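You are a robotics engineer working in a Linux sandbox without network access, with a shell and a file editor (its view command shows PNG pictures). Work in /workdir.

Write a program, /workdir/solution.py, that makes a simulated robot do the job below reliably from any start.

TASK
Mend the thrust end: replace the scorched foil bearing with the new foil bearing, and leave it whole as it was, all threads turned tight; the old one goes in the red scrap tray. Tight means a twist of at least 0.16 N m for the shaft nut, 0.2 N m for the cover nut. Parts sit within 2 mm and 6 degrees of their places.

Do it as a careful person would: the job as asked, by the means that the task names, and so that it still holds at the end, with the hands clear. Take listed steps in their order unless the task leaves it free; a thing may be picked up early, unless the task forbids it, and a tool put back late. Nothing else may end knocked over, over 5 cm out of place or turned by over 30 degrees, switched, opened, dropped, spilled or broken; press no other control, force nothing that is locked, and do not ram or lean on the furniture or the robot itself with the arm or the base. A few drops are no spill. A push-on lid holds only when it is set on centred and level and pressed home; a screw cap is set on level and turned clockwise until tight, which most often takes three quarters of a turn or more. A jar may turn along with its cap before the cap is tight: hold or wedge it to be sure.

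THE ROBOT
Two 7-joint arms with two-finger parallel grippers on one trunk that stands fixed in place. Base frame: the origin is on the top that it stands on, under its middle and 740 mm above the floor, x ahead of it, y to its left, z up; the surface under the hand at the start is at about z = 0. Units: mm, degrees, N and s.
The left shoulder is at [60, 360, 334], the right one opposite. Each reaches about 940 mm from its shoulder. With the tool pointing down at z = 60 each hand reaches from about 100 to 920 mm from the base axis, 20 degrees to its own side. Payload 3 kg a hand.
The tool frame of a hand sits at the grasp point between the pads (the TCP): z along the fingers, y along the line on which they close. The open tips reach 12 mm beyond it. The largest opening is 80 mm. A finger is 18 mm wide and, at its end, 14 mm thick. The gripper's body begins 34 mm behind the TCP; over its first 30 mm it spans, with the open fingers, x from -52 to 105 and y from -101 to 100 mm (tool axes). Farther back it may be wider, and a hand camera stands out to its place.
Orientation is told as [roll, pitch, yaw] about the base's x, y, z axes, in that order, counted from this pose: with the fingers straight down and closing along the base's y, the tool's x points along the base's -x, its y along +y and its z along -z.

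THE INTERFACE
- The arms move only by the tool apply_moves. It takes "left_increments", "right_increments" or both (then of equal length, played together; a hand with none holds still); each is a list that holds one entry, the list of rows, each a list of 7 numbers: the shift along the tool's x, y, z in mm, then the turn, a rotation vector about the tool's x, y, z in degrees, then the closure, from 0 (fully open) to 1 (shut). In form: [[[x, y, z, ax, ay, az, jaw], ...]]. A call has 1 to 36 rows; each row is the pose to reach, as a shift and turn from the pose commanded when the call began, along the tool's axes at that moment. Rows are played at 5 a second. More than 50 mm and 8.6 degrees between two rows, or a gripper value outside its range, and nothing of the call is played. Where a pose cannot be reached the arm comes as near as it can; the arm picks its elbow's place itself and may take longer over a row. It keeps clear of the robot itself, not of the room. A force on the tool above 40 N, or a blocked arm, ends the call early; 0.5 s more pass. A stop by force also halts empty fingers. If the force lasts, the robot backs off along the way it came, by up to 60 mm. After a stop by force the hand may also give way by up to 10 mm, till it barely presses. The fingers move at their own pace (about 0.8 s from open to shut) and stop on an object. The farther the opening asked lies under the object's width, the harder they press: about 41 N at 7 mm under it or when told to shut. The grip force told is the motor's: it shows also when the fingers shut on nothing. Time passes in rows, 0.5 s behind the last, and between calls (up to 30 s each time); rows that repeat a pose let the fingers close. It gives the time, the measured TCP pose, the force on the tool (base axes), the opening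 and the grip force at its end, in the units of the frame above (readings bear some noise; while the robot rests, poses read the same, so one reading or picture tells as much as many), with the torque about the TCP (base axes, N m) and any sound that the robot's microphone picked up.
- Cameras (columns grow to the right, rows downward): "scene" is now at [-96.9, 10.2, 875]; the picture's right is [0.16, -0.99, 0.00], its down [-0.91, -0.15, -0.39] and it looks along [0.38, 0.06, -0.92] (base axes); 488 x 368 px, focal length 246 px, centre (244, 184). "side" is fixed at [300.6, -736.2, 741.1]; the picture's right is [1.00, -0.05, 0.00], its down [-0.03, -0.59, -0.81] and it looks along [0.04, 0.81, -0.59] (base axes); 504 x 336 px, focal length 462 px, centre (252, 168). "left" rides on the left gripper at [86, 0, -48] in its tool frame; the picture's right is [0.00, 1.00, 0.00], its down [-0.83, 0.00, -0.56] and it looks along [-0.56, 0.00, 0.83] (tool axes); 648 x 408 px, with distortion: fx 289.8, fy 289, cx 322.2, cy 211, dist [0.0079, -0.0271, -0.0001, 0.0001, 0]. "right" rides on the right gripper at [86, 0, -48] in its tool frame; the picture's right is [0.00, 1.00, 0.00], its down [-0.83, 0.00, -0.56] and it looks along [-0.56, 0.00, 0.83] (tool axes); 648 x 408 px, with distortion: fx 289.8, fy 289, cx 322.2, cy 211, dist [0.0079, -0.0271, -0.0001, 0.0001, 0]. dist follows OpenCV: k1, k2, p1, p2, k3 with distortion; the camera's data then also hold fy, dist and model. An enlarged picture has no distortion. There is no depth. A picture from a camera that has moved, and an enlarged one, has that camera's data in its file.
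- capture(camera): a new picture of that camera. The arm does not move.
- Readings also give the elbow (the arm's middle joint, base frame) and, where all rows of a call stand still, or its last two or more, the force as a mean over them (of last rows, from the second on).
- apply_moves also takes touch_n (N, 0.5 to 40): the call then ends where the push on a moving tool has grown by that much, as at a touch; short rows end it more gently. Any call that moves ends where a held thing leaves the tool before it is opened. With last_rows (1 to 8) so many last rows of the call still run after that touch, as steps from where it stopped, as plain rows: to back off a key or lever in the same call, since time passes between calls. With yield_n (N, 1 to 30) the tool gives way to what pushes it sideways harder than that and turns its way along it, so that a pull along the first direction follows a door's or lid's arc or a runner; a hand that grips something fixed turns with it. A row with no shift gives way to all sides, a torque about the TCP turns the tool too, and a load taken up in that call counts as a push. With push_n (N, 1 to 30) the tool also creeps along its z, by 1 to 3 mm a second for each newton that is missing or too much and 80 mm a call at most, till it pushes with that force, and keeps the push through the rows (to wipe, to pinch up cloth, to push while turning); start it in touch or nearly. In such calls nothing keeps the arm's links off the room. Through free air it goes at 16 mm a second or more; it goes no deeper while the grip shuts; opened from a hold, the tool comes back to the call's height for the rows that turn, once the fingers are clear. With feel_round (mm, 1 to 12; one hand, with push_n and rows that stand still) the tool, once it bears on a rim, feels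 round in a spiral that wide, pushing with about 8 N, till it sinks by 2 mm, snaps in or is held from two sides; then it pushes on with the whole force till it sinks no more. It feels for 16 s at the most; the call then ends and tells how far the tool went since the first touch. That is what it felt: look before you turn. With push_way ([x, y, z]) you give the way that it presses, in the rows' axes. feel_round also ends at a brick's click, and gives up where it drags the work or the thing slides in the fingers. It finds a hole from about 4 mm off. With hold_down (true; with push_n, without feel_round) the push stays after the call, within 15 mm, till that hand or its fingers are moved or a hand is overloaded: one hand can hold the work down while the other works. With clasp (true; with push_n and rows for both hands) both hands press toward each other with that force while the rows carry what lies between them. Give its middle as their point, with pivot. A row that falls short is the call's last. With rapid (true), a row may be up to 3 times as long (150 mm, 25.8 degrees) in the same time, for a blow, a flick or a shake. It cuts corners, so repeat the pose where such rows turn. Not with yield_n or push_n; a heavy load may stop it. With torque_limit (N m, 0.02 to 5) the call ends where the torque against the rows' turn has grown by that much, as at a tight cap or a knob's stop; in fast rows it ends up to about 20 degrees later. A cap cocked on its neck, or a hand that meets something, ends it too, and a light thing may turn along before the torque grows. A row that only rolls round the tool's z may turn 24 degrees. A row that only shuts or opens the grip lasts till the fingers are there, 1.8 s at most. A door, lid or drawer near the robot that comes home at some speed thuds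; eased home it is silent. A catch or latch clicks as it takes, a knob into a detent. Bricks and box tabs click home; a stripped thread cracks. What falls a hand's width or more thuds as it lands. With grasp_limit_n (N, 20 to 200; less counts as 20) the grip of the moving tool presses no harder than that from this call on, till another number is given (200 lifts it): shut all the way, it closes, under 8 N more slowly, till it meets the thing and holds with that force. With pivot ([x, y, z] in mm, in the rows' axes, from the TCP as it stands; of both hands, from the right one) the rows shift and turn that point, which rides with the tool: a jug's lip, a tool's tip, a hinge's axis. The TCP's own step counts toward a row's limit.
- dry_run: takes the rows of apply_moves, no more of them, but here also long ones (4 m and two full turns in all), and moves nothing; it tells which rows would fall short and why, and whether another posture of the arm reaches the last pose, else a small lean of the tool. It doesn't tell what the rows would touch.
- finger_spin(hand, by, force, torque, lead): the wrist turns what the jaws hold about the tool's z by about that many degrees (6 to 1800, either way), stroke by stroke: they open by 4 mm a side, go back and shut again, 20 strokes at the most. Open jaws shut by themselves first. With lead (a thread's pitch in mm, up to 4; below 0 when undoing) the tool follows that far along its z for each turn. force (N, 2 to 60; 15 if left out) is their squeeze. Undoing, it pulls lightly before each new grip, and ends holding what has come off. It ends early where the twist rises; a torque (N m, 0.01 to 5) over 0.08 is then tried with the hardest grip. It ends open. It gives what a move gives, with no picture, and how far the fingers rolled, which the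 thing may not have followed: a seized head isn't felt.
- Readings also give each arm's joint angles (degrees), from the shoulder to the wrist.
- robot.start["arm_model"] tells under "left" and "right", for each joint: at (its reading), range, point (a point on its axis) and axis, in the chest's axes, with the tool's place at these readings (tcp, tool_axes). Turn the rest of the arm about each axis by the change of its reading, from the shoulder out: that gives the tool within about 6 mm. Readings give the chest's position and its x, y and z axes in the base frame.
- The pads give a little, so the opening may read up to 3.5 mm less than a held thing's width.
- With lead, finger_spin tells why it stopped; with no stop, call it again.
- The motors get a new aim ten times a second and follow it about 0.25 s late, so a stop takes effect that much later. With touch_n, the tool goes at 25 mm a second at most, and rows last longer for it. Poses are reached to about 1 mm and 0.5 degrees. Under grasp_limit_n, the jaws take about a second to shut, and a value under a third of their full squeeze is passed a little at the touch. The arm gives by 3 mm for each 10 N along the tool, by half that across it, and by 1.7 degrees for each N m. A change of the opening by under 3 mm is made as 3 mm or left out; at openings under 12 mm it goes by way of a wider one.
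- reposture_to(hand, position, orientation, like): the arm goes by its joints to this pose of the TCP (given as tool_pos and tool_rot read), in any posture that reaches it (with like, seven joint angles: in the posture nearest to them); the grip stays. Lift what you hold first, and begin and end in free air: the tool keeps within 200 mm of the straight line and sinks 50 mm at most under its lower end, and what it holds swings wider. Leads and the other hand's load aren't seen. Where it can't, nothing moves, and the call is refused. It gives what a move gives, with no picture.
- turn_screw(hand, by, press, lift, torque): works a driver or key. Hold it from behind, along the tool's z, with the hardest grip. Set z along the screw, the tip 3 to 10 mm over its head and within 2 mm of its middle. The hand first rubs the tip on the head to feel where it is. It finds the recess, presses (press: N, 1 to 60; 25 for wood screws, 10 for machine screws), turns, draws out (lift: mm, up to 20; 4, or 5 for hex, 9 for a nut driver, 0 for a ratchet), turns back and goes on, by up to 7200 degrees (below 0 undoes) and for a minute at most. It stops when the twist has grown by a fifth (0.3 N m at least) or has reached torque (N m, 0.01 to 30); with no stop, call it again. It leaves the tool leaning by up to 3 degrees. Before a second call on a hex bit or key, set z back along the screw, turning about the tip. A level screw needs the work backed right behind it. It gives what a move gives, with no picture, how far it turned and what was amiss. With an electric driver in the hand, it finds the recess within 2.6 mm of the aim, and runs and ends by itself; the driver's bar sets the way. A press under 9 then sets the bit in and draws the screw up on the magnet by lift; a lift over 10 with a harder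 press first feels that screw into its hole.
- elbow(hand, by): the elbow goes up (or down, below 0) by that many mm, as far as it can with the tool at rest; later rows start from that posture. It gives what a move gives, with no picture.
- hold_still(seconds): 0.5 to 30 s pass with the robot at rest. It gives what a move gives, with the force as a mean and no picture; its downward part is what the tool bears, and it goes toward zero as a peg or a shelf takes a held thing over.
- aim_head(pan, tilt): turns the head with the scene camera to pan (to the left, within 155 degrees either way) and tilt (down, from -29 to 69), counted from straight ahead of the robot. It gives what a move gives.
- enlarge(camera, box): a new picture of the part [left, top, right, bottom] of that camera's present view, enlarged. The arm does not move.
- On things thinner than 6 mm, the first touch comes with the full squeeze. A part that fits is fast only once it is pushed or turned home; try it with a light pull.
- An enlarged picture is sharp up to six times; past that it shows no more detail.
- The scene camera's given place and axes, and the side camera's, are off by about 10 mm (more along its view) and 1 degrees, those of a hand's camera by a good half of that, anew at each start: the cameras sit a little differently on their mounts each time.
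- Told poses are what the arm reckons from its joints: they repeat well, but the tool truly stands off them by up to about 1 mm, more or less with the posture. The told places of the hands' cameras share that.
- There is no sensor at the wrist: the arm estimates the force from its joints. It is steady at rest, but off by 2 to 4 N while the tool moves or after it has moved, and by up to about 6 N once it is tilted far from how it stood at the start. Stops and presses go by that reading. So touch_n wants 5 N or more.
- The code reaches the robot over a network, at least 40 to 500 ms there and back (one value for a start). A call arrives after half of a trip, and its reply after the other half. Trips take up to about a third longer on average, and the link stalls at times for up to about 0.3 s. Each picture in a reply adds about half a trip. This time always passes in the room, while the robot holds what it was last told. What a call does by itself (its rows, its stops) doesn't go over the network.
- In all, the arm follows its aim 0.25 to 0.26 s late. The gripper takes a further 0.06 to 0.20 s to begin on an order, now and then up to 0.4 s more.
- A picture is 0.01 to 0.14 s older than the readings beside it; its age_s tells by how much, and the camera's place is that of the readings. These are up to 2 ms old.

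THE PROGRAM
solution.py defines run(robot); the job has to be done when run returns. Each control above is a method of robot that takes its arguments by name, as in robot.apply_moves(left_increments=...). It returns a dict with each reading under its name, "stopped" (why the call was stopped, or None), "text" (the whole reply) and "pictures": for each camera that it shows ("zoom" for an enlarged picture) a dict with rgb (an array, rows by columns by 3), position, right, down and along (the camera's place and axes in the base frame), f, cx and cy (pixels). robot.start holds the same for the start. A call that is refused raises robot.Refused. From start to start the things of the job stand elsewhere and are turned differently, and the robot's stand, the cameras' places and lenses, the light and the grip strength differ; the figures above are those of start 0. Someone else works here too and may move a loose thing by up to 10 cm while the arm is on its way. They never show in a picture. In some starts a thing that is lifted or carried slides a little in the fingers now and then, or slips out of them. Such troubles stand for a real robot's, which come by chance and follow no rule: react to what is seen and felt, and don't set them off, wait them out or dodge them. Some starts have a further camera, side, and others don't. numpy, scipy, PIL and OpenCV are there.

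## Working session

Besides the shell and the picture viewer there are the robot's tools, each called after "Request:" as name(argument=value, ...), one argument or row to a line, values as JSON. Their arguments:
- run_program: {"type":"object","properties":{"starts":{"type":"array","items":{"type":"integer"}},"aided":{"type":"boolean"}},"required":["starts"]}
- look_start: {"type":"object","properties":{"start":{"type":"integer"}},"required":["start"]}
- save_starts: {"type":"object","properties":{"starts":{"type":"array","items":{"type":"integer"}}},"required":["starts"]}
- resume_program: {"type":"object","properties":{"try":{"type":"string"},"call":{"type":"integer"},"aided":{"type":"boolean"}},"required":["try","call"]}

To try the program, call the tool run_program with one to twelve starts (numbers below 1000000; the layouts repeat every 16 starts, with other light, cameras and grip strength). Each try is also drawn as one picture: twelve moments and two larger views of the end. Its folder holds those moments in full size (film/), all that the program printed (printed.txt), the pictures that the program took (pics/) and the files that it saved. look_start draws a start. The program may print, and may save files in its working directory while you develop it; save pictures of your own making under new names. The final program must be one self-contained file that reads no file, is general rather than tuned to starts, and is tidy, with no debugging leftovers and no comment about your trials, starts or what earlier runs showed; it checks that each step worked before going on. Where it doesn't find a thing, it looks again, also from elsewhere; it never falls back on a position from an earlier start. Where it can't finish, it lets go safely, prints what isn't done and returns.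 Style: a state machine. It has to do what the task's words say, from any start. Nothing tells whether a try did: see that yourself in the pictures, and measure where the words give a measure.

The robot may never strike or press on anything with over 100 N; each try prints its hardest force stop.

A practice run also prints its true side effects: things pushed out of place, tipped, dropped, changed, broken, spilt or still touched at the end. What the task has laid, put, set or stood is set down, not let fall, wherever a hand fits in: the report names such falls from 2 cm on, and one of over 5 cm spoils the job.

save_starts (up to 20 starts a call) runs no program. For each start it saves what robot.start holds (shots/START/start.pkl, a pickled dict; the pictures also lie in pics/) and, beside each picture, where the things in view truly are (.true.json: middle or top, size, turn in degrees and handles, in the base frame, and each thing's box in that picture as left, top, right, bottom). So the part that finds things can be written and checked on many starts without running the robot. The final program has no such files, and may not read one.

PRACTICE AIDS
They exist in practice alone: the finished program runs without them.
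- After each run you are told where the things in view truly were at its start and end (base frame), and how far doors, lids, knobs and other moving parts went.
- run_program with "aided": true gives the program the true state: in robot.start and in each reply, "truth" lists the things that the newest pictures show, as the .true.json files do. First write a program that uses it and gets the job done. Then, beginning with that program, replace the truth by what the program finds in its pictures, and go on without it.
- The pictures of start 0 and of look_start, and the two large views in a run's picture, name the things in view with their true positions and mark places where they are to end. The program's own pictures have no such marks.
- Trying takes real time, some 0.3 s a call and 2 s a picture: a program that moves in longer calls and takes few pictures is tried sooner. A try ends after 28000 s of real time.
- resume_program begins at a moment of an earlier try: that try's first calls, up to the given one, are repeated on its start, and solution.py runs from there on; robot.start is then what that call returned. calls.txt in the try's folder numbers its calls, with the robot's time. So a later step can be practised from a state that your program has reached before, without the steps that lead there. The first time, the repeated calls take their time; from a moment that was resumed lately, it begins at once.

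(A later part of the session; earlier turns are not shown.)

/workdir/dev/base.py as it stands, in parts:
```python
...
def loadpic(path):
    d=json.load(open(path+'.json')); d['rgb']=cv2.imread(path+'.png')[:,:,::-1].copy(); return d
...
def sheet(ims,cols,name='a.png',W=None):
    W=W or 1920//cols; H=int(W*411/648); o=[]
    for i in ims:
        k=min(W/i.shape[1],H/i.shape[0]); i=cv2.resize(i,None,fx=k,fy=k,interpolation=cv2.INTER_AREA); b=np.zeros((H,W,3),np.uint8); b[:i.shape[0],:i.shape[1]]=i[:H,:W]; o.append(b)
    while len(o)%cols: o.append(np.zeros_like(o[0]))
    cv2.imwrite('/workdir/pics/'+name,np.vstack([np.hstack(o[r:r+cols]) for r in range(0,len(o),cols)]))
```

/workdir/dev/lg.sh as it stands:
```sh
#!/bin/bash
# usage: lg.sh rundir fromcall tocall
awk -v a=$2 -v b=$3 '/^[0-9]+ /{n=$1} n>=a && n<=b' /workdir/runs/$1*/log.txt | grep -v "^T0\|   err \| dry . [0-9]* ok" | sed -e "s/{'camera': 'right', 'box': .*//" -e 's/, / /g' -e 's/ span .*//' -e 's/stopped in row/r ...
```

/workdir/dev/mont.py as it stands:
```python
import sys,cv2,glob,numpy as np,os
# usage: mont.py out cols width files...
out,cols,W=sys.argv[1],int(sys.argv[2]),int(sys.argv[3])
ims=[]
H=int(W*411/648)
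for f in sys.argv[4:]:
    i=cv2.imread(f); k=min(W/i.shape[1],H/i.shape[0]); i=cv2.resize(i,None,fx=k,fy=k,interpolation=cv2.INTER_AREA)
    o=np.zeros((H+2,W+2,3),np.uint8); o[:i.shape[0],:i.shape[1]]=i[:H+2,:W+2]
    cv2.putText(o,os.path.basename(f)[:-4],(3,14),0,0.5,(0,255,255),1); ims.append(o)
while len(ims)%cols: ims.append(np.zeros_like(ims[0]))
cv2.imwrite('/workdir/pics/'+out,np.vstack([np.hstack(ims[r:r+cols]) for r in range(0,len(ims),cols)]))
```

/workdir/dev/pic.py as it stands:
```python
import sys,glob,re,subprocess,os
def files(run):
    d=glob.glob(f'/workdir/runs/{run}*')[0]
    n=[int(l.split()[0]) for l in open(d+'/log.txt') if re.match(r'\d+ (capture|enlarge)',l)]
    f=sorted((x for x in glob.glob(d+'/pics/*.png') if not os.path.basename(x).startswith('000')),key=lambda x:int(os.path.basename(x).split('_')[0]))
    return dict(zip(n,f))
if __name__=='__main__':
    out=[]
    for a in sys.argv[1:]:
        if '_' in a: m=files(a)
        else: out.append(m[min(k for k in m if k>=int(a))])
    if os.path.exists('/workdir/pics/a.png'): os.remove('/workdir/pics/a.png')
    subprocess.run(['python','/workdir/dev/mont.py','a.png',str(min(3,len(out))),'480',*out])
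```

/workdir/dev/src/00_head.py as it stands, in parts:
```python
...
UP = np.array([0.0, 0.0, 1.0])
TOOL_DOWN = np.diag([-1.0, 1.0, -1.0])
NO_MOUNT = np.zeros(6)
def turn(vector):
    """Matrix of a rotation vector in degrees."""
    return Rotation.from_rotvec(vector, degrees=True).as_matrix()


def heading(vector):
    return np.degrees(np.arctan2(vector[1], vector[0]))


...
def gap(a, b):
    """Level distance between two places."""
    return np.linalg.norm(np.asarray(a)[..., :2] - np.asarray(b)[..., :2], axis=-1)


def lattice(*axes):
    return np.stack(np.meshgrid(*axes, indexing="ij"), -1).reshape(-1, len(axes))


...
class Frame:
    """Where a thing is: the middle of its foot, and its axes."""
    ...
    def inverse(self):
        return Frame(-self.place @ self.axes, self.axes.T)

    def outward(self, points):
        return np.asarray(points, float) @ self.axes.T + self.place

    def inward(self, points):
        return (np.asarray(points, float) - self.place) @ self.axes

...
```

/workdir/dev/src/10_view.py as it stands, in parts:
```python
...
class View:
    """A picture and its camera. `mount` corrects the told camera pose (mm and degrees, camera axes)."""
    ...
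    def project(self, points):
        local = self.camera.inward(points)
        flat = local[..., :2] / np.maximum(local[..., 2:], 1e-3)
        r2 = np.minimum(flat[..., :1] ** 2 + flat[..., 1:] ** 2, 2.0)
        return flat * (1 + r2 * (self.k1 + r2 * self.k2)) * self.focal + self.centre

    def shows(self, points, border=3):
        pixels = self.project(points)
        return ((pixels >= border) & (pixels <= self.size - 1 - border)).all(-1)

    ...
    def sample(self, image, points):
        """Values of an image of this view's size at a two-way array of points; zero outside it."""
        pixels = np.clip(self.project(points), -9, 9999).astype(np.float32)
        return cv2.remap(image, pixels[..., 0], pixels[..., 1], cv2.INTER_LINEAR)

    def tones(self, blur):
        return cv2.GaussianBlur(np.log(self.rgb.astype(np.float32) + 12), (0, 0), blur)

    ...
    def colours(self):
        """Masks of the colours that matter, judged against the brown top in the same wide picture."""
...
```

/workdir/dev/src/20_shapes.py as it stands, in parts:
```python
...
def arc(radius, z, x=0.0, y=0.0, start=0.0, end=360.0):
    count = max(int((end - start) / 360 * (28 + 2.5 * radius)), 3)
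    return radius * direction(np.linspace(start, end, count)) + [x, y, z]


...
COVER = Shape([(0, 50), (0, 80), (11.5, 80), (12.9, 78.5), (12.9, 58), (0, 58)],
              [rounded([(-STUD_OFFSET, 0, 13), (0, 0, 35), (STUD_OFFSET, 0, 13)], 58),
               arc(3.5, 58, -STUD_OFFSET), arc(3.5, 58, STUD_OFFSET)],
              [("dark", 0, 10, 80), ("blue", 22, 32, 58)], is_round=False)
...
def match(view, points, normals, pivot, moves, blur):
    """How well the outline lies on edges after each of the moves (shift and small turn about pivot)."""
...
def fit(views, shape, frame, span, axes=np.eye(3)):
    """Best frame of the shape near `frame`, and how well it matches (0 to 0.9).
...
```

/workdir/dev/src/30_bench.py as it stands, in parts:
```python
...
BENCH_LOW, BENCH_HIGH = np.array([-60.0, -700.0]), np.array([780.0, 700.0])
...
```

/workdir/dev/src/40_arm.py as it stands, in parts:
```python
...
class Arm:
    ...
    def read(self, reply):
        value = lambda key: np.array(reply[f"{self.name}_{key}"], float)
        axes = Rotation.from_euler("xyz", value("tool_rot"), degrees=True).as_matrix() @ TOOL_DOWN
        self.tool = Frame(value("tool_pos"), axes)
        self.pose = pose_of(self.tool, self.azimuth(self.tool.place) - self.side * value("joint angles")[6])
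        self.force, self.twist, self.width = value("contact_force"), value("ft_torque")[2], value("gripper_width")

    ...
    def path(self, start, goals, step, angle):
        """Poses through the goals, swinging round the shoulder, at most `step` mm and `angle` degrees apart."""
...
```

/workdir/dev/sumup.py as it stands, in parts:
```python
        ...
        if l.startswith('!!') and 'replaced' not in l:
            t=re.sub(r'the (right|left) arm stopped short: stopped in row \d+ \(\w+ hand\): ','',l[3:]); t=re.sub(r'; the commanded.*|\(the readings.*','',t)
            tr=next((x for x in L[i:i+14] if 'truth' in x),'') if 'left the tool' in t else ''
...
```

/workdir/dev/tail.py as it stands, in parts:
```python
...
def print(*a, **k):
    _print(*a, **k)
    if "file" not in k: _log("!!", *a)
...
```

```bash
cd /workdir; for s in 1 3 4 5 6 7 8; do echo "-- $s"; awk '/^== /{p=($2=="SEAT" && $3=="new")} p' runs/020_start$s/log.txt | grep "touch_n\|push_n\|truth\|fit" | head -7 | sed -e 's/, / /g' -e 's/stopped in row/row/; s/(right hand): //; s/the force on the tool changed by as much.*/TOUCH/; s/ span.*//; s/  */ /g' | cut -c1-175; done; awk '/^== /{p=($2=="SEAT" && $3=="new")} p' runs/019_start0/log.txt | grep "touch_n\|push_n\|truth\|fit\|!!" | cut -c1-175
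```

```text
-- 1
 truth new foil bearing [311.0 20.0 148.0] [133.0 163.0] yaw -83.0 tilt 0
 fit NEW_BEARING [310.18 20.27 132.58] yaw 130.5 tilt 0.5 score 0.50 moved [-0.21 -0.53 0.02]
 fit NEW_BEARING [310.29 20.14 132.61] yaw 130.5 tilt 0.3 score 0.50 moved [-0.04 -0.52 -0.01]
227 t=464.6 r n=36 {'touch_n': 8} p [310.1 19.4 102.8] [0.2 -0.3 130.5] F [0.3 1.7 -2.0] Tz 0.01 w 48.7 g 46.0 
228 t=466.8 r n=17 {'touch_n': 8} p [310.6 19.6 96.4] [0.1 -0.3 130.5] F [0.0 2.2 -5.4] Tz 0.01 w 48.7 g 46.4 ["row 7 TOUCH
229 t=472.8 r n=2 {'push_n': 12 'feel_round': 3} p [310.6 20.1 94.0] [0.9 -0.1 130.5] F [-1.1 1.3 -4.5] Tz -0.01 w 48.7 g 45.1 ['the right tool went since the first touch: [0.
 truth new foil bearing [310.0 20.0 149.0] [133.0 164.0] yaw -83.0 tilt 0
-- 3
 truth new foil bearing [260.0 -29.0 148.0] [133.0 163.0] yaw 142.0 tilt 0
 fit NEW_BEARING [260.42 -28.75 132.68] yaw 130.2 tilt 0.2 score 0.56 moved [-1.1 0.01 0.62]
 fit NEW_BEARING [260.64 -28.99 132.81] yaw 130.2 tilt 0.1 score 0.55 moved [-0.77 0. 0.49]
242 t=565.4 r n=36 {'touch_n': 8} p [260.5 -30.1 103.6] [0.2 0.1 130.2] F [-2.0 1.2 -0.3] Tz 0.19 w 48.9 g 37.2 
243 t=567.9 r n=17 {'touch_n': 8} p [260.9 -30.2 96.5] [0.1 0.1 130.2] F [-1.1 2.3 -4.6] Tz 0.01 w 48.9 g 36.8 ["row 8 TOUCH
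244 t=574.1 r n=2 {'push_n': 12 'feel_round': 3} p [261.3 -29.9 92.8] [0.8 -0.2 129.9] F [0.1 4.6 -3.1] Tz -0.06 w 48.9 g 37.2 ['the right tool went since the first touch: [0.
 truth new foil bearing [260.0 -30.0 148.0] [133.0 163.0] yaw 142.0 tilt 0
-- 4
 truth new foil bearing [309.0 21.0 148.0] [133.0 163.0] yaw -23.0 tilt 0
 fit NEW_BEARING [308.33 20.58 132.66] yaw 129.9 tilt 0.5 score 0.47 moved [-0.83 0.44 0.13]
 fit NEW_BEARING [308.45 20.43 132.74] yaw 129.9 tilt 0.3 score 0.46 moved [-0.63 0.45 0.06]
246 t=474.4 r n=36 {'touch_n': 8} p [310.5 20.6 102.0] [-0.3 0.0 129.9] F [-0.2 2.2 -1.5] Tz 0.03 w 49.3 g 49.6 
247 t=476.6 r n=17 {'touch_n': 8} p [310.8 20.2 94.2] [-0.3 0.0 129.9] F [-0.5 3.4 -0.5] Tz -0.01 w 49.3 g 49.7 ["row 8 TOUCH
248 t=486.1 r n=2 {'push_n': 12 'feel_round': 3} p [310.2 20.6 88.9] [-0.4 1.1 128.6] F [-0.7 2.8 -2.1] Tz -0.04 w 49.3 g 50.1 ['the right tool went since the first touch: [-0
 truth new foil bearing [310.0 21.0 148.0] [133.0 163.0] yaw -23.0 tilt 0
-- 5
 truth new foil bearing [309.0 21.0 148.0] [133.0 163.0] yaw -113.0 tilt 0
 fit NEW_BEARING [308.14 20.61 132.77] yaw 50.2 tilt 0.6 score 0.46 moved [-0.25 0.94 0.33]
 fit NEW_BEARING [308.03 20.46 132.82] yaw 50.2 tilt 0.3 score 0.46 moved [-0.06 0.92 0.27]
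232 t=473.2 r n=36 {'touch_n': 8} p [309.6 19.3 102.5] [-0.2 -0.3 50.2] F [-1.1 0.7 -0.8] Tz 0.11 w 49.0 g 39.8 
233 t=475.5 r n=17 {'touch_n': 8} p [309.8 19.8 94.1] [-0.1 -0.3 50.2] F [-0.4 2.5 -2.1] Tz -0.21 w 49.0 g 40.3 ["row 9 TOUCH
234 t=485.9 r n=2 {'push_n': 12 'feel_round': 3} p [309.6 19.5 89.9] [-0.1 0.5 50.6] F [-0.1 0.5 -0.6] Tz 0.14 w 49.0 g 39.8 ['the right tool went since the first touch: [-0.4
 truth new foil bearing [310.0 20.0 148.0] [133.0 164.0] yaw -114.0 tilt 1
-- 6
 truth new foil bearing [259.0 -30.0 148.0] [133.0 163.0] yaw 85.0 tilt 0
 fit NEW_BEARING [258.84 -28.83 132.79] yaw 130.6 tilt 0.6 score 0.54 moved [-0.48 0.65 0.2 ]
 fit NEW_BEARING [259.12 -29.15 132.85] yaw 130.6 tilt 0.1 score 0.53 moved [-0.06 0.64 0.15]
233 t=499.7 r n=36 {'touch_n': 8} p [260.0 -29.6 102.2] [-0.1 0.2 130.6] F [-0.5 0.2 -2.9] Tz -0.13 w 49.7 g 38.1 
234 t=503.6 r n=17 {'touch_n': 8} p [260.0 -29.4 84.4] [-0.1 0.3 130.6] F [0.0 1.0 -2.4] Tz -0.13 w 49.7 g 37.8 ["row 16 TOUCH
 truth new foil bearing [260.0 -29.0 69.0] [54.0 84.0] yaw 85.0 tilt 0
 fit NEW_BEARING [260.07 -29.07 53.65] yaw -89.6 tilt 0.0 score 0.42 moved [ 0. -0.44 2.35]
-- 7
-- 8
 truth new foil bearing [259.0 -29.0 148.0] [133.0 163.0] yaw 37.0 tilt 0
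 fit NEW_BEARING [259.89 -29.24 131.84] yaw 130.0 tilt 0.2 score 0.40 moved [-0.97 -0.34 0.86]
 fit NEW_BEARING [260. -29.39 131.81] yaw 130.0 tilt 0.2 score 0.39 moved [-0.78 -0.34 0.89]
235 t=460.4 r n=36 {'touch_n': 8} p [260.5 -31.1 102.7] [0.0 0.4 130.0] F [-1.5 1.2 -0.7] Tz 0.01 w 49.6 g 44.6 
236 t=463.3 r n=17 {'touch_n': 8} p [261.3 -31.0 92.4] [0.0 0.3 129.9] F [-0.4 1.5 -4.4] Tz 0.04 w 49.6 g 45.3 ["row 11 TOUCH
237 t=478.2 r n=2 {'push_n': 12 'feel_round': 3} p [260.9 -31.2 86.4] [0.0 0.8 131.4] F [-1.9 -0.3 -2.6] Tz 0.01 w 49.6 g 44.9 ['the right tool went since the first touch: [-0
 truth new foil bearing [259.0 -29.0 149.0] [134.0 164.0] yaw 37.0 tilt 0
      truth new foil bearing [260.0, -30.0, 149.0] [134.0, 164.0] yaw 28.0 tilt 0
      fit NEW_BEARING [259.87 -29.3  132.96] yaw 49.8 tilt 0.3 score 0.45 moved [-0.52  0.15  0.44] span [4, 0.5, 6, 0, 10, 0]
      fit NEW_BEARING [259.7  -29.49 133.04] yaw 49.8 tilt 0.1 score 0.45 moved [-0.26  0.16  0.36] span [np.float64(4.0), np.float64(0.5), np.float64(6.0), np.float64(0.0), n
271 t=484.8 r n=36 {'touch_n': 8} p [259.8, -30.5, 102.4] [0.0, 0.2, 49.8] F [1.5, 0.6, -1.6] Tz 0.04 w 49.3 g 40.4 
272 t=488.6 r n=17 {'touch_n': 8} p [260.1, -30.3, 84.5] [0.0, 0.3, 49.8] F [0.5, 1.5, -2.2] Tz -0.07 w 49.3 g 40.3 ["stopped in row 16 (right hand): the force on the tool cha
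!! seat (new bearing): the right arm stopped short: stopped in row 1 (right hand): the force on the tool passed its limit at 40 N (the readings are from after the stop); the c
      truth new foil bearing [260.0, -30.0, 69.0] [54.0, 84.0] yaw 28.0 tilt 0
      fit NEW_BEARING [254.01 -36.43 137.13] yaw 49.8 tilt 8.2 score 0.12 moved [ 8.94  0.38 -4.57] span [4, 0.5, 6, 0, 10, 0]
!! seat (new bearing): it is not seen in the fingers
```

```bash
cd /workdir; grep -n "^==\|^!!" runs/020_start6/log.txt | cut -c1-130 | sed -n 1,70p; grep "truth thrust cover" runs/020_start6/log.txt | uniq | sed -e 's/  */ /g' | tail -12
```

```text
8:== SURVEY  t 0 real 0
31:== CALIBRATE  t 30.9 real 34
97:== MAP  t 65.0 real 67
102:== UNSCREW right cover nut t 65.0 real 69
167:== STOW right cover nut t 157.9 real 163
188:== UNSCREW left cover nut t 170.5 real 176
253:== STOW left cover nut t 262.6 real 272
274:== LIFT_OFF cover t 274.6 real 288
287:== STOW cover t 291.5 real 304
311:== UNSCREW shaft nut t 306.6 real 324
364:== STOW shaft nut t 390.7 real 421
382:== LIFT_OFF runner t 402.9 real 437
393:== STOW runner t 416.3 real 449
412:== LIFT_OFF scorched bearing t 434.6 real 475
424:== SCRAP scorched bearing t 454.2 real 494
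446:== FETCH new bearing t 470.4 real 517
464:== SEAT new bearing t 486.0 real 531
481:== FETCH runner t 506.7 real 558
499:== SEAT runner t 525.4 real 574
517:== FETCH shaft nut t 543.1 real 599
535:== SEAT shaft nut t 560.4 real 613
549:== TIGHTEN shaft nut t 570.4 real 629
595:== FETCH cover t 643.3 real 713
599:!! fetch (cover): the right arm stopped short: stopped in row 21 (right hand): the force on the tool passed its limit at 51 N 
600:== RECOVER cover t 650.2 real 718
604:== SEARCH cover t 654.0 real 720
619:== FETCH cover t 660.0 real 725
641:== SEAT cover t 674.6 real 735
663:== FETCH right cover nut t 694.5 real 756
683:== SEAT right cover nut t 711.4 real 768
700:== TIGHTEN right cover nut t 722.6 real 782
754:== FETCH left cover nut t 793.7 real 856
774:== SEAT left cover nut t 808.2 real 868
791:== TIGHTEN left cover nut t 818.8 real 884
845:== INSPECT left cover nut t 891.1 real 967
853:== RETIRE  t 900.7 real 974
854:!! The bearing is replaced and all threads are tight.
 truth thrust cover [260.0, -30.0, 110.0] [70.0, 150.0] yaw -90.0 tilt 0
 truth thrust cover [420.0, -490.0, 130.0] [90.0, 171.0] yaw -95.0 tilt 0
 truth thrust cover [420.0, -490.0, 40.0] [0.0, 80.0] yaw -95.0 tilt 0
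 truth thrust cover [259.0, -30.0, 172.0] [132.0, 213.0] yaw -18.0 tilt 0
 truth thrust cover [260.0, -31.0, 110.0] [70.0, 150.0] yaw -17.0 tilt 0
```

```bash
cd /workdir; dev/lg.sh 020_start5 232 258 230 | grep -v "fit\|enlarge" ; echo; dev/lg.sh 020_start8 235 250 230 | grep -v "fit\|enlarge"; echo; for s in 1 3 4 5 6 8; do awk '/^== /{p=($2=="LIFT_OFF" && $3=="scorched")} p' runs/020_start$s/log.txt | grep " t=" | tail -2 | head -1 | cut -c1-150; done
```

```text
232 t=473.2 r n=36 {'touch_n': 8} p [309.6 19.3 102.5] [-0.2 -0.3 50.2] F [-1.1 0.7 -0.8] Tz 0.11 w 49.0 g 39.8 
233 t=475.5 r n=17 {'touch_n': 8} p [309.8 19.8 94.1] [-0.1 -0.3 50.2] F [-0.4 2.5 -2.1] Tz -0.21 w 49.0 g 40.3 ["row 9 TOUCH
234 t=485.9 r n=2 {'push_n': 12 'feel_round': 3} p [309.6 19.5 89.9] [-0.1 0.5 50.6] F [-0.1 0.5 -0.6] Tz 0.14 w 49.0 g 39.8 ['the right tool went since the first touch: [-0.4 -0.5 -3.7]' 'row 2 it sank and bears again or is held 
!! seat (new bearing): the right arm stopped short: row 2 it sank and bears again or is held from two sides
== RECOVER new bearing t 485.9 real 537
235 t=487.1 r n=0 {'seconds': 0.5} p [309.6 19.5 89.9] [0.0 0.5 50.6] F [-0.1 1.1 -0.6] Tz 0.06 w 49.0 g 39.6 
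236 t=489.4 r n=8 p [309.1 18.6 166.2] [0.0 0.5 50.6] F [-0.4 0.5 -2.0] Tz -0.08 w 49.0 g 40.1 
== SEAT new bearing t 489.4 real 541
238 t=490.9 r n=3 p [309.8 19.2 164.0] [0.3 0.1 50.1] F [-1.2 0.3 -0.1] Tz 0.0 w 49.0 g 39.9 
 truth new foil bearing [310.0 20.0 148.0] [133.0 164.0] yaw -114.0 tilt 1
240 t=492.6 r n=3 p [309.7 19.3 152.5] [0.2 0.1 50.1] F [-1.4 -0.5 0.4] Tz -0.13 w 49.0 g 39.7 
241 t=500.5 r n=36 {'touch_n': 8} p [309.8 19.2 102.5] [0.2 0.1 50.1] F [-1.3 0.9 -0.7] Tz 0.05 w 49.0 g 39.8 
242 t=502.9 r n=17 {'touch_n': 8} p [309.7 19.4 94.1] [0.2 0.1 50.2] F [-2.1 1.9 -0.7] Tz 0.07 w 49.0 g 39.9 ["row 9 TOUCH
243 t=510.4 r n=2 {'push_n': 12 'feel_round': 3} p [309.7 18.8 90.5] [0.4 -0.4 51.2] F [-1.4 0.9 -0.5] Tz 0.02 w 49.0 g 39.4 ['the right tool went since the first touch: [-0.1 -0.7 -3.5]' 'row 2 it sank and bears again or is held 
!! seat (new bearing): the right arm stopped short: row 2 it sank and bears again or is held from two sides
== RECOVER new bearing t 510.4 real 565
244 t=511.6 r n=0 {'seconds': 0.5} p [309.7 18.8 90.5] [0.4 -0.4 51.2] F [-1.5 0.8 -1.3] Tz 0.03 w 49.0 g 39.3 
245 t=513.9 r n=8 p [309.7 18.6 165.6] [0.4 -0.4 51.2] F [-0.4 1.8 -1.4] Tz -0.12 w 49.0 g 39.2 
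== SEAT new bearing t 513.9 real 569
247 t=515.4 r n=3 p [309.9 19.4 163.8] [0.2 0.0 50.2] F [-0.3 1.5 -1.0] Tz 0.05 w 49.0 g 39.2 
 truth new foil bearing [310.0 20.0 148.0] [133.0 163.0] yaw -115.0 tilt 0
249 t=517.1 r n=3 p [309.8 19.3 153.3] [0.2 0.0 50.2] F [-1.3 1.3 0.3] Tz -0.02 w 49.0 g 39.2 
250 t=525.0 r n=36 {'touch_n': 8} p [310.2 19.1 102.8] [-0.2 -0.1 50.1] F [-0.4 0.2 0.8] Tz -0.01 w 49.0 g 39.7 
251 t=529.0 r n=17 {'touch_n': 8} p [310.1 19.4 84.8] [0.0 -0.2 50.3] F [-0.3 1.4 0.1] Tz 0.08 w 49.0 g 39.0 ["row 16 TOUCH
252 t=530.4 r n=2 p [310.1 19.5 84.8] [0.0 -0.2 50.3] F [-0.1 0.9 2.7] Tz 0.06 w 62.0 g 0.0 
253 t=532.1 r n=5 p [309.6 19.5 109.5] [0.0 -0.2 50.3] F [-0.3 0.7 -1.0] Tz 0.05 w 62.0 g 0.1 
 truth new foil bearing [310.0 20.0 69.0] [54.0 84.0] yaw -115.0 tilt 0
== FETCH runner t 532.1 real 590
255 t=534.0 r n=2 p [309.6 19.6 109.4] [0.0 -0.2 50.3] F [-0.2 0.9 -0.9] Tz 0.06 w 40.0 g 0.0 
257 t=538.1 r n=16 p [350.4 -140.1 110.4] [-0.2 -0.2 -27.9] F [-1.6 1.2 1.1] Tz 0.09 w 40.0 g 0.1 
 truth thrust runner [351.0 -140.0 10.0] [0.0 20.0] yaw -168.0 tilt 0

235 t=460.4 r n=36 {'touch_n': 8} p [260.5 -31.1 102.7] [0.0 0.4 130.0] F [-1.5 1.2 -0.7] Tz 0.01 w 49.6 g 44.6 
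236 t=463.3 r n=17 {'touch_n': 8} p [261.3 -31.0 92.4] [0.0 0.3 129.9] F [-0.4 1.5 -4.4] Tz 0.04 w 49.6 g 45.3 ["row 11 TOUCH
237 t=478.2 r n=2 {'push_n': 12 'feel_round': 3} p [260.9 -31.2 86.4] [0.0 0.8 131.4] F [-1.9 -0.3 -2.6] Tz 0.01 w 49.6 g 44.9 ['the right tool went since the first touch: [-0.4 -0.3 -5.9]' 'row 2 it sank and bears again or is hel
!! seat (new bearing): the right arm stopped short: row 2 it sank and bears again or is held from two sides
== RECOVER new bearing t 478.2 real 540
238 t=479.3 r n=0 {'seconds': 0.5} p [260.9 -31.2 86.4] [0.0 0.8 131.4] F [-1.9 -0.1 -3.0] Tz 0.01 w 49.6 g 44.9 
239 t=481.5 r n=8 p [260.7 -31.7 166.0] [0.1 0.9 131.4] F [0.4 -1.0 -2.6] Tz -0.02 w 49.6 g 45.0 
== SEAT new bearing t 481.5 real 544
241 t=482.9 r n=3 p [260.6 -30.9 164.4] [0.0 0.1 130.3] F [-2.4 -0.5 -3.3] Tz -0.04 w 49.6 g 44.6 
 truth new foil bearing [259.0 -29.0 149.0] [134.0 164.0] yaw 37.0 tilt 0
243 t=484.3 r n=3 p [261.0 -31.7 153.4] [0.0 0.2 130.4] F [0.6 0.0 -2.2] Tz 0.08 w 49.6 g 45.1 
244 t=492.1 r n=36 {'touch_n': 8} p [261.1 -31.6 103.3] [0.0 0.2 130.4] F [-1.2 0.3 -2.1] Tz 0.03 w 49.6 g 44.7 
245 t=494.6 r n=17 {'touch_n': 8} p [261.6 -31.3 94.7] [0.0 0.1 130.3] F [-1.5 0.1 -4.0] Tz 0.02 w 49.6 g 45.2 ["row 9 TOUCH
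246 t=503.2 r n=2 {'push_n': 12 'feel_round': 3} p [261.6 -31.6 91.3] [-0.1 -0.2 131.5] F [-0.6 1.4 -2.6] Tz -0.04 w 49.6 g 45.0 ['the right tool went since the first touch: [-0.1 -0.5 -3.3]' 'row 2 it sank and bears again or is h
!! seat (new bearing): the right arm stopped short: row 2 it sank and bears again or is held from two sides
== RECOVER new bearing t 503.2 real 573
247 t=504.4 r n=0 {'seconds': 0.5} p [261.6 -31.6 91.3] [-0.1 -0.2 131.5] F [-1.1 1.2 -3.2] Tz -0.01 w 49.6 g 44.7 
248 t=506.6 r n=8 p [261.4 -31.5 166.5] [-0.1 -0.2 131.5] F [-1.0 0.9 -2.3] Tz -0.12 w 49.6 g 44.9 
== SEAT new bearing t 506.6 real 577
250 t=507.9 r n=3 p [261.4 -31.5 164.1] [0.1 0.0 130.0] F [0.5 -0.3 -1.7] Tz 0.12 w 49.6 g 45.1 

201 t=416.3 r n=11  p [310.7, 19.2, 104.5] [-0.3, -0.1, 130.3] F [0.6, 1.2, -5.1] Tz -0.1 w 49.6 g 45.6 
216 t=508.1 r n=11  p [261.0, -29.7, 103.6] [0.0, 0.1, 130.0] F [0.1, -2.0, -1.3] Tz -0.18 w 49.7 g 37.0 
209 t=415.8 r n=11  p [310.0, 20.7, 103.5] [-0.2, 0.0, -129.9] F [-0.5, 1.7, -2.3] Tz -0.19 w 49.3 g 50.1 
206 t=426.3 r n=11  p [309.9, 19.5, 103.6] [-0.3, 0.1, 50.1] F [-0.3, 1.7, -0.8] Tz -0.09 w 49.5 g 40.1 
207 t=451.0 r n=11  p [259.1, -29.3, 104.2] [0.0, -0.2, 50.4] F [0.1, 0.3, -3.4] Tz -0.17 w 49.7 g 38.2 
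209 t=415.0 r n=11  p [259.8, -30.6, 104.1] [0.1, -0.1, 130.1] F [-2.1, 1.8, -2.9] Tz 0.03 w 49.6 g 44.6 
```

```bash
cd /workdir; dev/lg.sh 020_start6 120 150 100 | grep "^==\|capture\|enlarge" | head -20; python dev/pic.py 020_start6 139 141 145 287 288 020_start1 177 178 020_start4 220 221; ls runs/020_start6/film
```

```text
124 enlarge 
== LIFT_OFF cover t 274.6 real 288
128 enlarge 
== STOW cover t 291.5 real 304
134 capture {'camera': 'right'}
135 enlarge 
140 enlarge 
== UNSCREW shaft nut t 306.6 real 324
143 enlarge 
00_0s.png
01_31s.png
02_71s.png
03_103s.png
04_155s.png
05_203s.png
06_283s.png
07_354s.png
08_500s.png
09_626s.png
10_817s.png
11_904s.png
```

View /workdir/pics/a.png

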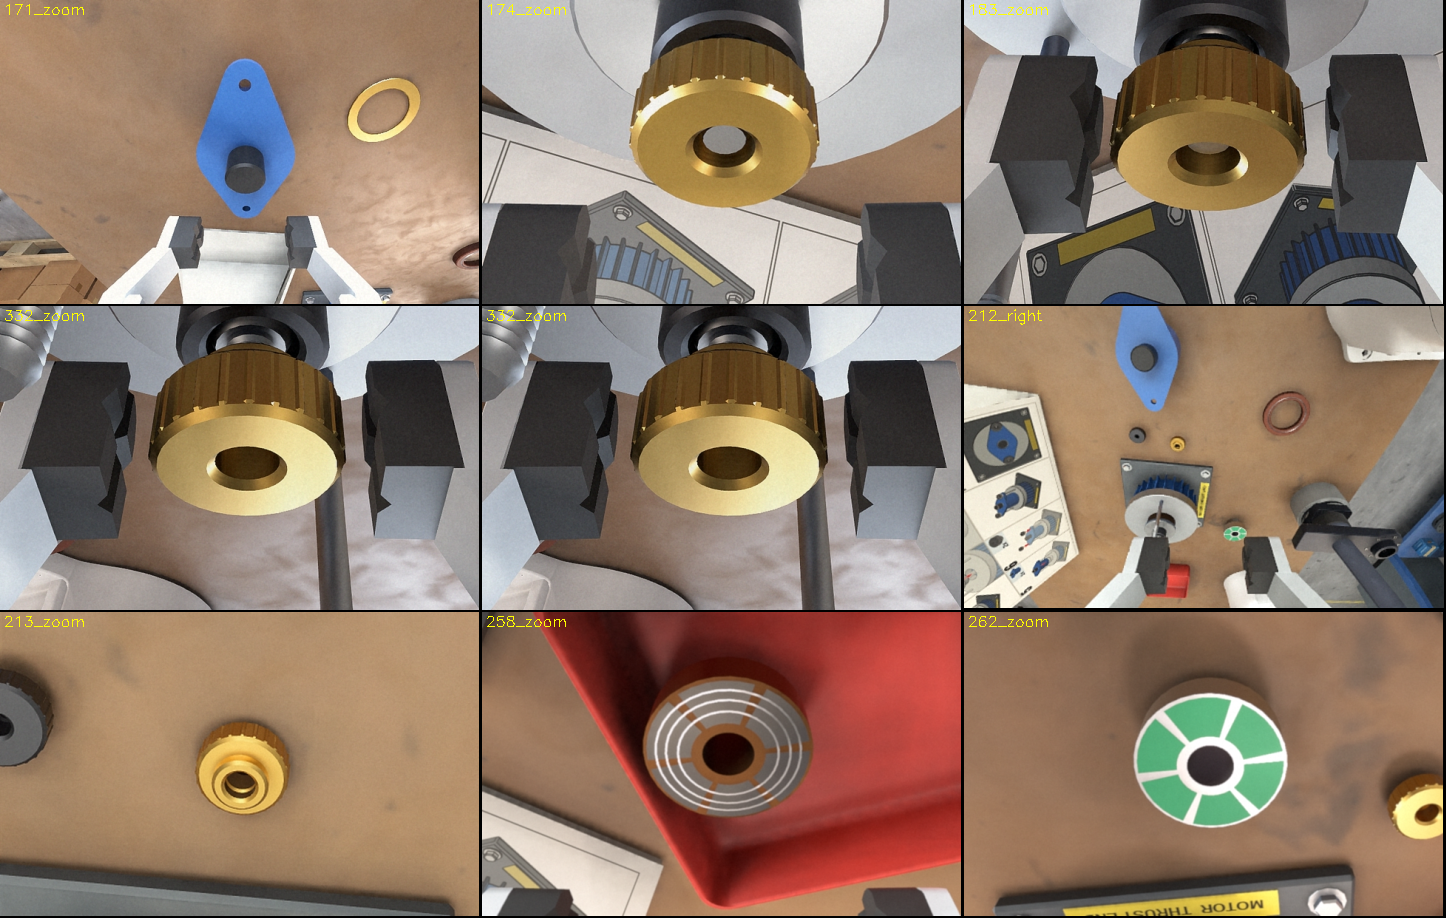

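```bash
cd /workdir; python - <<'E'
import cv2,glob,sys
sys.path.insert(0,'dev'); from pic import files
m=files('020_start6'); ks=sorted(m)[:14]; print([(k,m[k].split('/')[-1]) for k in ks])
E
python dev/pic.py 020_start6 128 20 23 26 020_start1 196 020_start3 200
```

```text
[(4, '005_right.png'), (7, '009_right.png'), (10, '012_right.png'), (13, '016_right.png'), (16, '020_right.png'), (18, '023_zoom.png'), (21, '027_zoom.png'), (24, '030_zoom.png'), (27, '034_zoom.png'), (30, '037_zoom.png'), (33, '041_zoom.png'), (36, '045_zoom.png'), (39, '049_zoom.png'), (47, '059_zoom.png')]
```

View /workdir/pics/a.png

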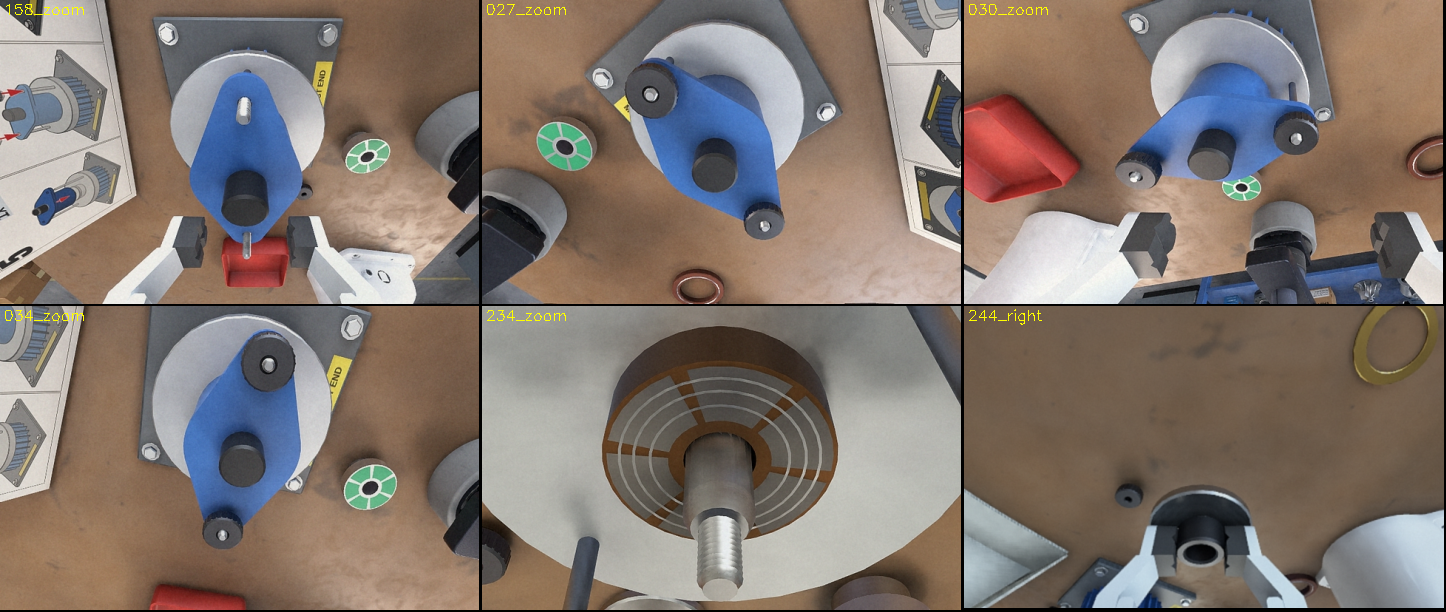

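```bash
cd /workdir; cat >> dev/base.py <<'E'
sys.path.insert(0,'/workdir/dev'); from pic import files
import ast,re
def runviews(run,calls,cal=True):
    d=glob.glob(f'/workdir/runs/{run}*')[0]; m=files(run)
    mount=pickle.load(open(d+'/room.pkl','rb'))['mount'] if cal else NO_MOUNT
    out=[]
    st=pickle.load(open(f'/workdir/shots/{int(run.split("start")[1])%32}/start.pkl','rb'))
    t0=Frame(st['right_tool_pos'],Rotation.from_euler('xyz',st['right_tool_rot'],degrees=True).as_matrix()@TOOL_DOWN)
    for c in calls:
        p=loadpic(m[c][:-4]); out.append(View(p,mount,View(p).camera@(View(st['pictures']['right']).camera.inverse()@t0),34))
    return out
def truth0(run):
    d=glob.glob(f'/workdir/runs/{run}*')[0]
    return {t['name']:t for t in (ast.literal_eval(l[3:]) for l in open(d+'/log.txt') if l.startswith('T0'))}
E
cat > dev/t11.py <<'E'
exec(open('/workdir/dev/base.py').read())
v=runviews('020_start6',[24])[0]
fr=Frame((260,-30,70),turn(-90*UP)); fr,s=fit([v],COVER,fr,[2,2,0,0,0,2]); print(fr.place,s)
eye=fr.inward(v.camera.place); h=heading(eye)
for r in np.arange(30,37,.5):
    pts=arc(r,0,start=h-50,end=h+50); P=fr.outward(pts); al=np.diff(v.project(P),axis=0); al/=np.linalg.norm(al,axis=1,keepdims=True)
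    print(r,match(v,P[1:],np.c_[-al[:,1],al[:,0]],P[0],np.zeros((1,6)),1.0).round(2),end=' ')
print()
def lay(views,images,points):
    radius=gap(points,(0,0)).max()
    best,spans=np.r_[(BENCH_LOW+BENCH_HIGH)/2,90],np.r_[(BENCH_HIGH-BENCH_LOW)/2,90]
    for step in (36,9,2):
        steps=np.array([step,step,np.degrees(step/radius)])
        tries=best+lattice(*[np.arange(-n,n+1) for n in np.round(spans/steps)])*steps
        clouds=points@turn(tries[:,2:]*UP).transpose(0,2,1)+(tries*[1,1,0])[:,None]
        scores=np.array([view.sample(image,clouds).mean(1) for view,image in zip(views,images)])
        k=scores.sum(0).argmax(); best,spans=tries[k],1.3*steps
    return Frame(best*[1,1,0],turn(best[2]*UP)),scores[:,k]
x,y=lattice(np.linspace(-208,208,11),np.linspace(-95,95,11)).T
TENT=np.c_[x,y,265*(1-abs(y)/96.5)]
TR=lattice(np.linspace(-62,62,9),np.linspace(-57,57,9),[35.])
for run in ['019_start0']+[f'020_start{k}' for k in range(1,9)]:
    m=files(run); calls=[c for c in sorted(m) if 'right' in m[c]][:5 if '020' in run else 4]
    T=truth0(run)
    for cal in (False,True):
        vs=runviews(run,calls,cal); t=time.time(); ims=[]
        for v in vs:
            c=v.colours(); tones=v.tones(0.7).mean(-1); light=tones-np.median(tones[c['top']>0])
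            ims.append((c['grey']*(light>0.1)-2*c['top']).astype(np.float32))
        f,s=lay(vs,ims,TENT); L=T['leaflet']
        print(run,cal,(f.place-L['centre'])[:2],round((f.yaw-L['yaw']+90)%180-90,1),s,round(time.time()-t,1),end=' | ')
        f,s=lay(vs,[v.colours()['red'] for v in vs],TR); print(f.place[:2],round(f.yaw),s.max().round(2),T.get('thrust scrap',{}).get('top'))
E
python dev/t11.py
```

```text
[259.63 -29.44  70.  ] 0.4028056561946869
30.0 [0.15] 30.5 [0.17] 31.0 [0.18] 31.5 [0.2] 32.0 [0.24] 32.5 [0.35] 33.0 [0.47] 33.5 [0.5] 34.0 [0.45] 34.5 [0.34] 35.0 [0.24] 35.5 [0.22] 36.0 [0.23] 36.5 [0.24] 
019_start0 False [30.  7.] -10.8 [0.71 0.66 0.12 0.72] 1.0 | [209. 216.] 101 0.99 [205.0, 213.0, 4.0]
019_start0 True [ 6. -4.] -2.5 [0.67 0.64 0.21 0.76] 0.8 | [216. 210.] 12 0.99 [205.0, 213.0, 4.0]
020_start1 False [52. 66.] -16.0 [ 0.74  0.81  0.33 -0.01  0.64] 1.1 | [304. 322.] 90 0.98 [300.0, 340.0, 4.0]
020_start1 True [48. 60.] -13.5 [0.71 0.77 0.36 0.01 0.65] 1.0 | [300. 328.] 90 0.99 [300.0, 340.0, 4.0]
020_start2 False [34. 19.] -9.5 [0.82 0.73 0.22 0.17 0.74] 0.9 | [268. 286.] 90 0.99 [250.0, 290.0, 4.0]
020_start2 True [44. 53.] -12.0 [0.81 0.73 0.29 0.2  0.64] 1.1 | [252. 277.] 91 1.0 [250.0, 290.0, 4.0]
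020_start3 False [56. 22.] -13.3 [ 0.6   0.38 -0.15  0.18  0.84] 0.9 | [265. 277.] 90 0.99 [250.0, 290.0, 4.0]
020_start3 True [54. 34.] -13.6 [ 0.62  0.42 -0.11  0.17  0.78] 1.0 | [259. 286.] 94 0.99 [250.0, 290.0, 4.0]
020_start4 False [40.  2.] -2.0 [0.67 0.6  0.32 0.15 0.8 ] 1.1 | [331. 204.] 145 0.97 [325.0, 202.0, 4.0]
020_start4 True [51. -2.] -1.0 [0.64 0.5  0.36 0.15 0.81] 0.9 | [326. 202.] 55 1.0 [325.0, 202.0, 4.0]
020_start5 False [43. 23.] -1.3 [0.79 0.74 0.11 0.27 0.61] 1.1 | [297. 333.] 93 1.0 [300.0, 340.0, 4.0]
020_start5 True [47. 16.] -0.3 [0.83 0.7  0.16 0.27 0.65] 1.0 | [300. 339.] 91 1.0 [300.0, 340.0, 4.0]
020_start6 False [22. -8.] -0.5 [ 0.79  0.64 -0.37  0.47  0.58] 0.9 | [263. 285.] 90 0.99 [250.0, 290.0, 4.0]
020_start6 True [22. -6.] -0.0 [ 0.84  0.68 -0.39  0.46  0.61] 1.1 | [250. 286.] 93 0.99 [250.0, 290.0, 4.0]
020_start7 False [-613.  467.] 66.9 [0.   0.32 0.5  0.72 0.  ] 0.9 | [250. 277.] -5 0.99 [250.0, 290.0, 4.0]
020_start7 True [-587.  470.] 66.4 [0.   0.31 0.52 0.7  0.  ] 1.0 | [252. 288.] 90 1.0 [250.0, 290.0, 4.0]
020_start8 False [53. 10.] 0.5 [0.72 0.75 0.44 0.13 0.65] 1.2 | [248. 291.] 90 1.0 [250.0, 290.0, 4.0]
020_start8 True [51. 16.] 0.5 [0.73 0.77 0.43 0.12 0.7 ] 1.3 | [250. 288.] 89 1.0 [250.0, 290.0, 4.0]
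```

```bash
cd /workdir; cat > dev/t12.py <<'E'
exec(open('/workdir/dev/base.py').read())
ims=[]
for run in ['020_start8','020_start7']:
    m=files(run); calls=[c for c in sorted(m) if 'right' in m[c]][:5]
    L=truth0(run)['leaflet']; fr=Frame(np.array(L['centre'])*[1,1,0],turn(L['yaw']*UP))
    for v in runviews(run,calls)[:5]:
        im=v.rgb[:,:,::-1].copy()
        C=[(-210,-96.5,0),(210,-96.5,0),(210,0,265),(-210,0,265),(-210,96.5,0),(210,96.5,0)]
        for a,b in ((0,1),(1,2),(2,3),(3,0),(3,4),(4,5),(5,2)):
            P=fr.outward(np.linspace(C[a],C[b],60))
            for p in v.project(P[v.shows(P)]): cv2.circle(im,tuple(int(c) for c in p),1,(255,0,255),-1)
        ims.append(im)
sheet(ims[:9],3,W=600)
E
python dev/t12.py
```

```text
(no output)
```

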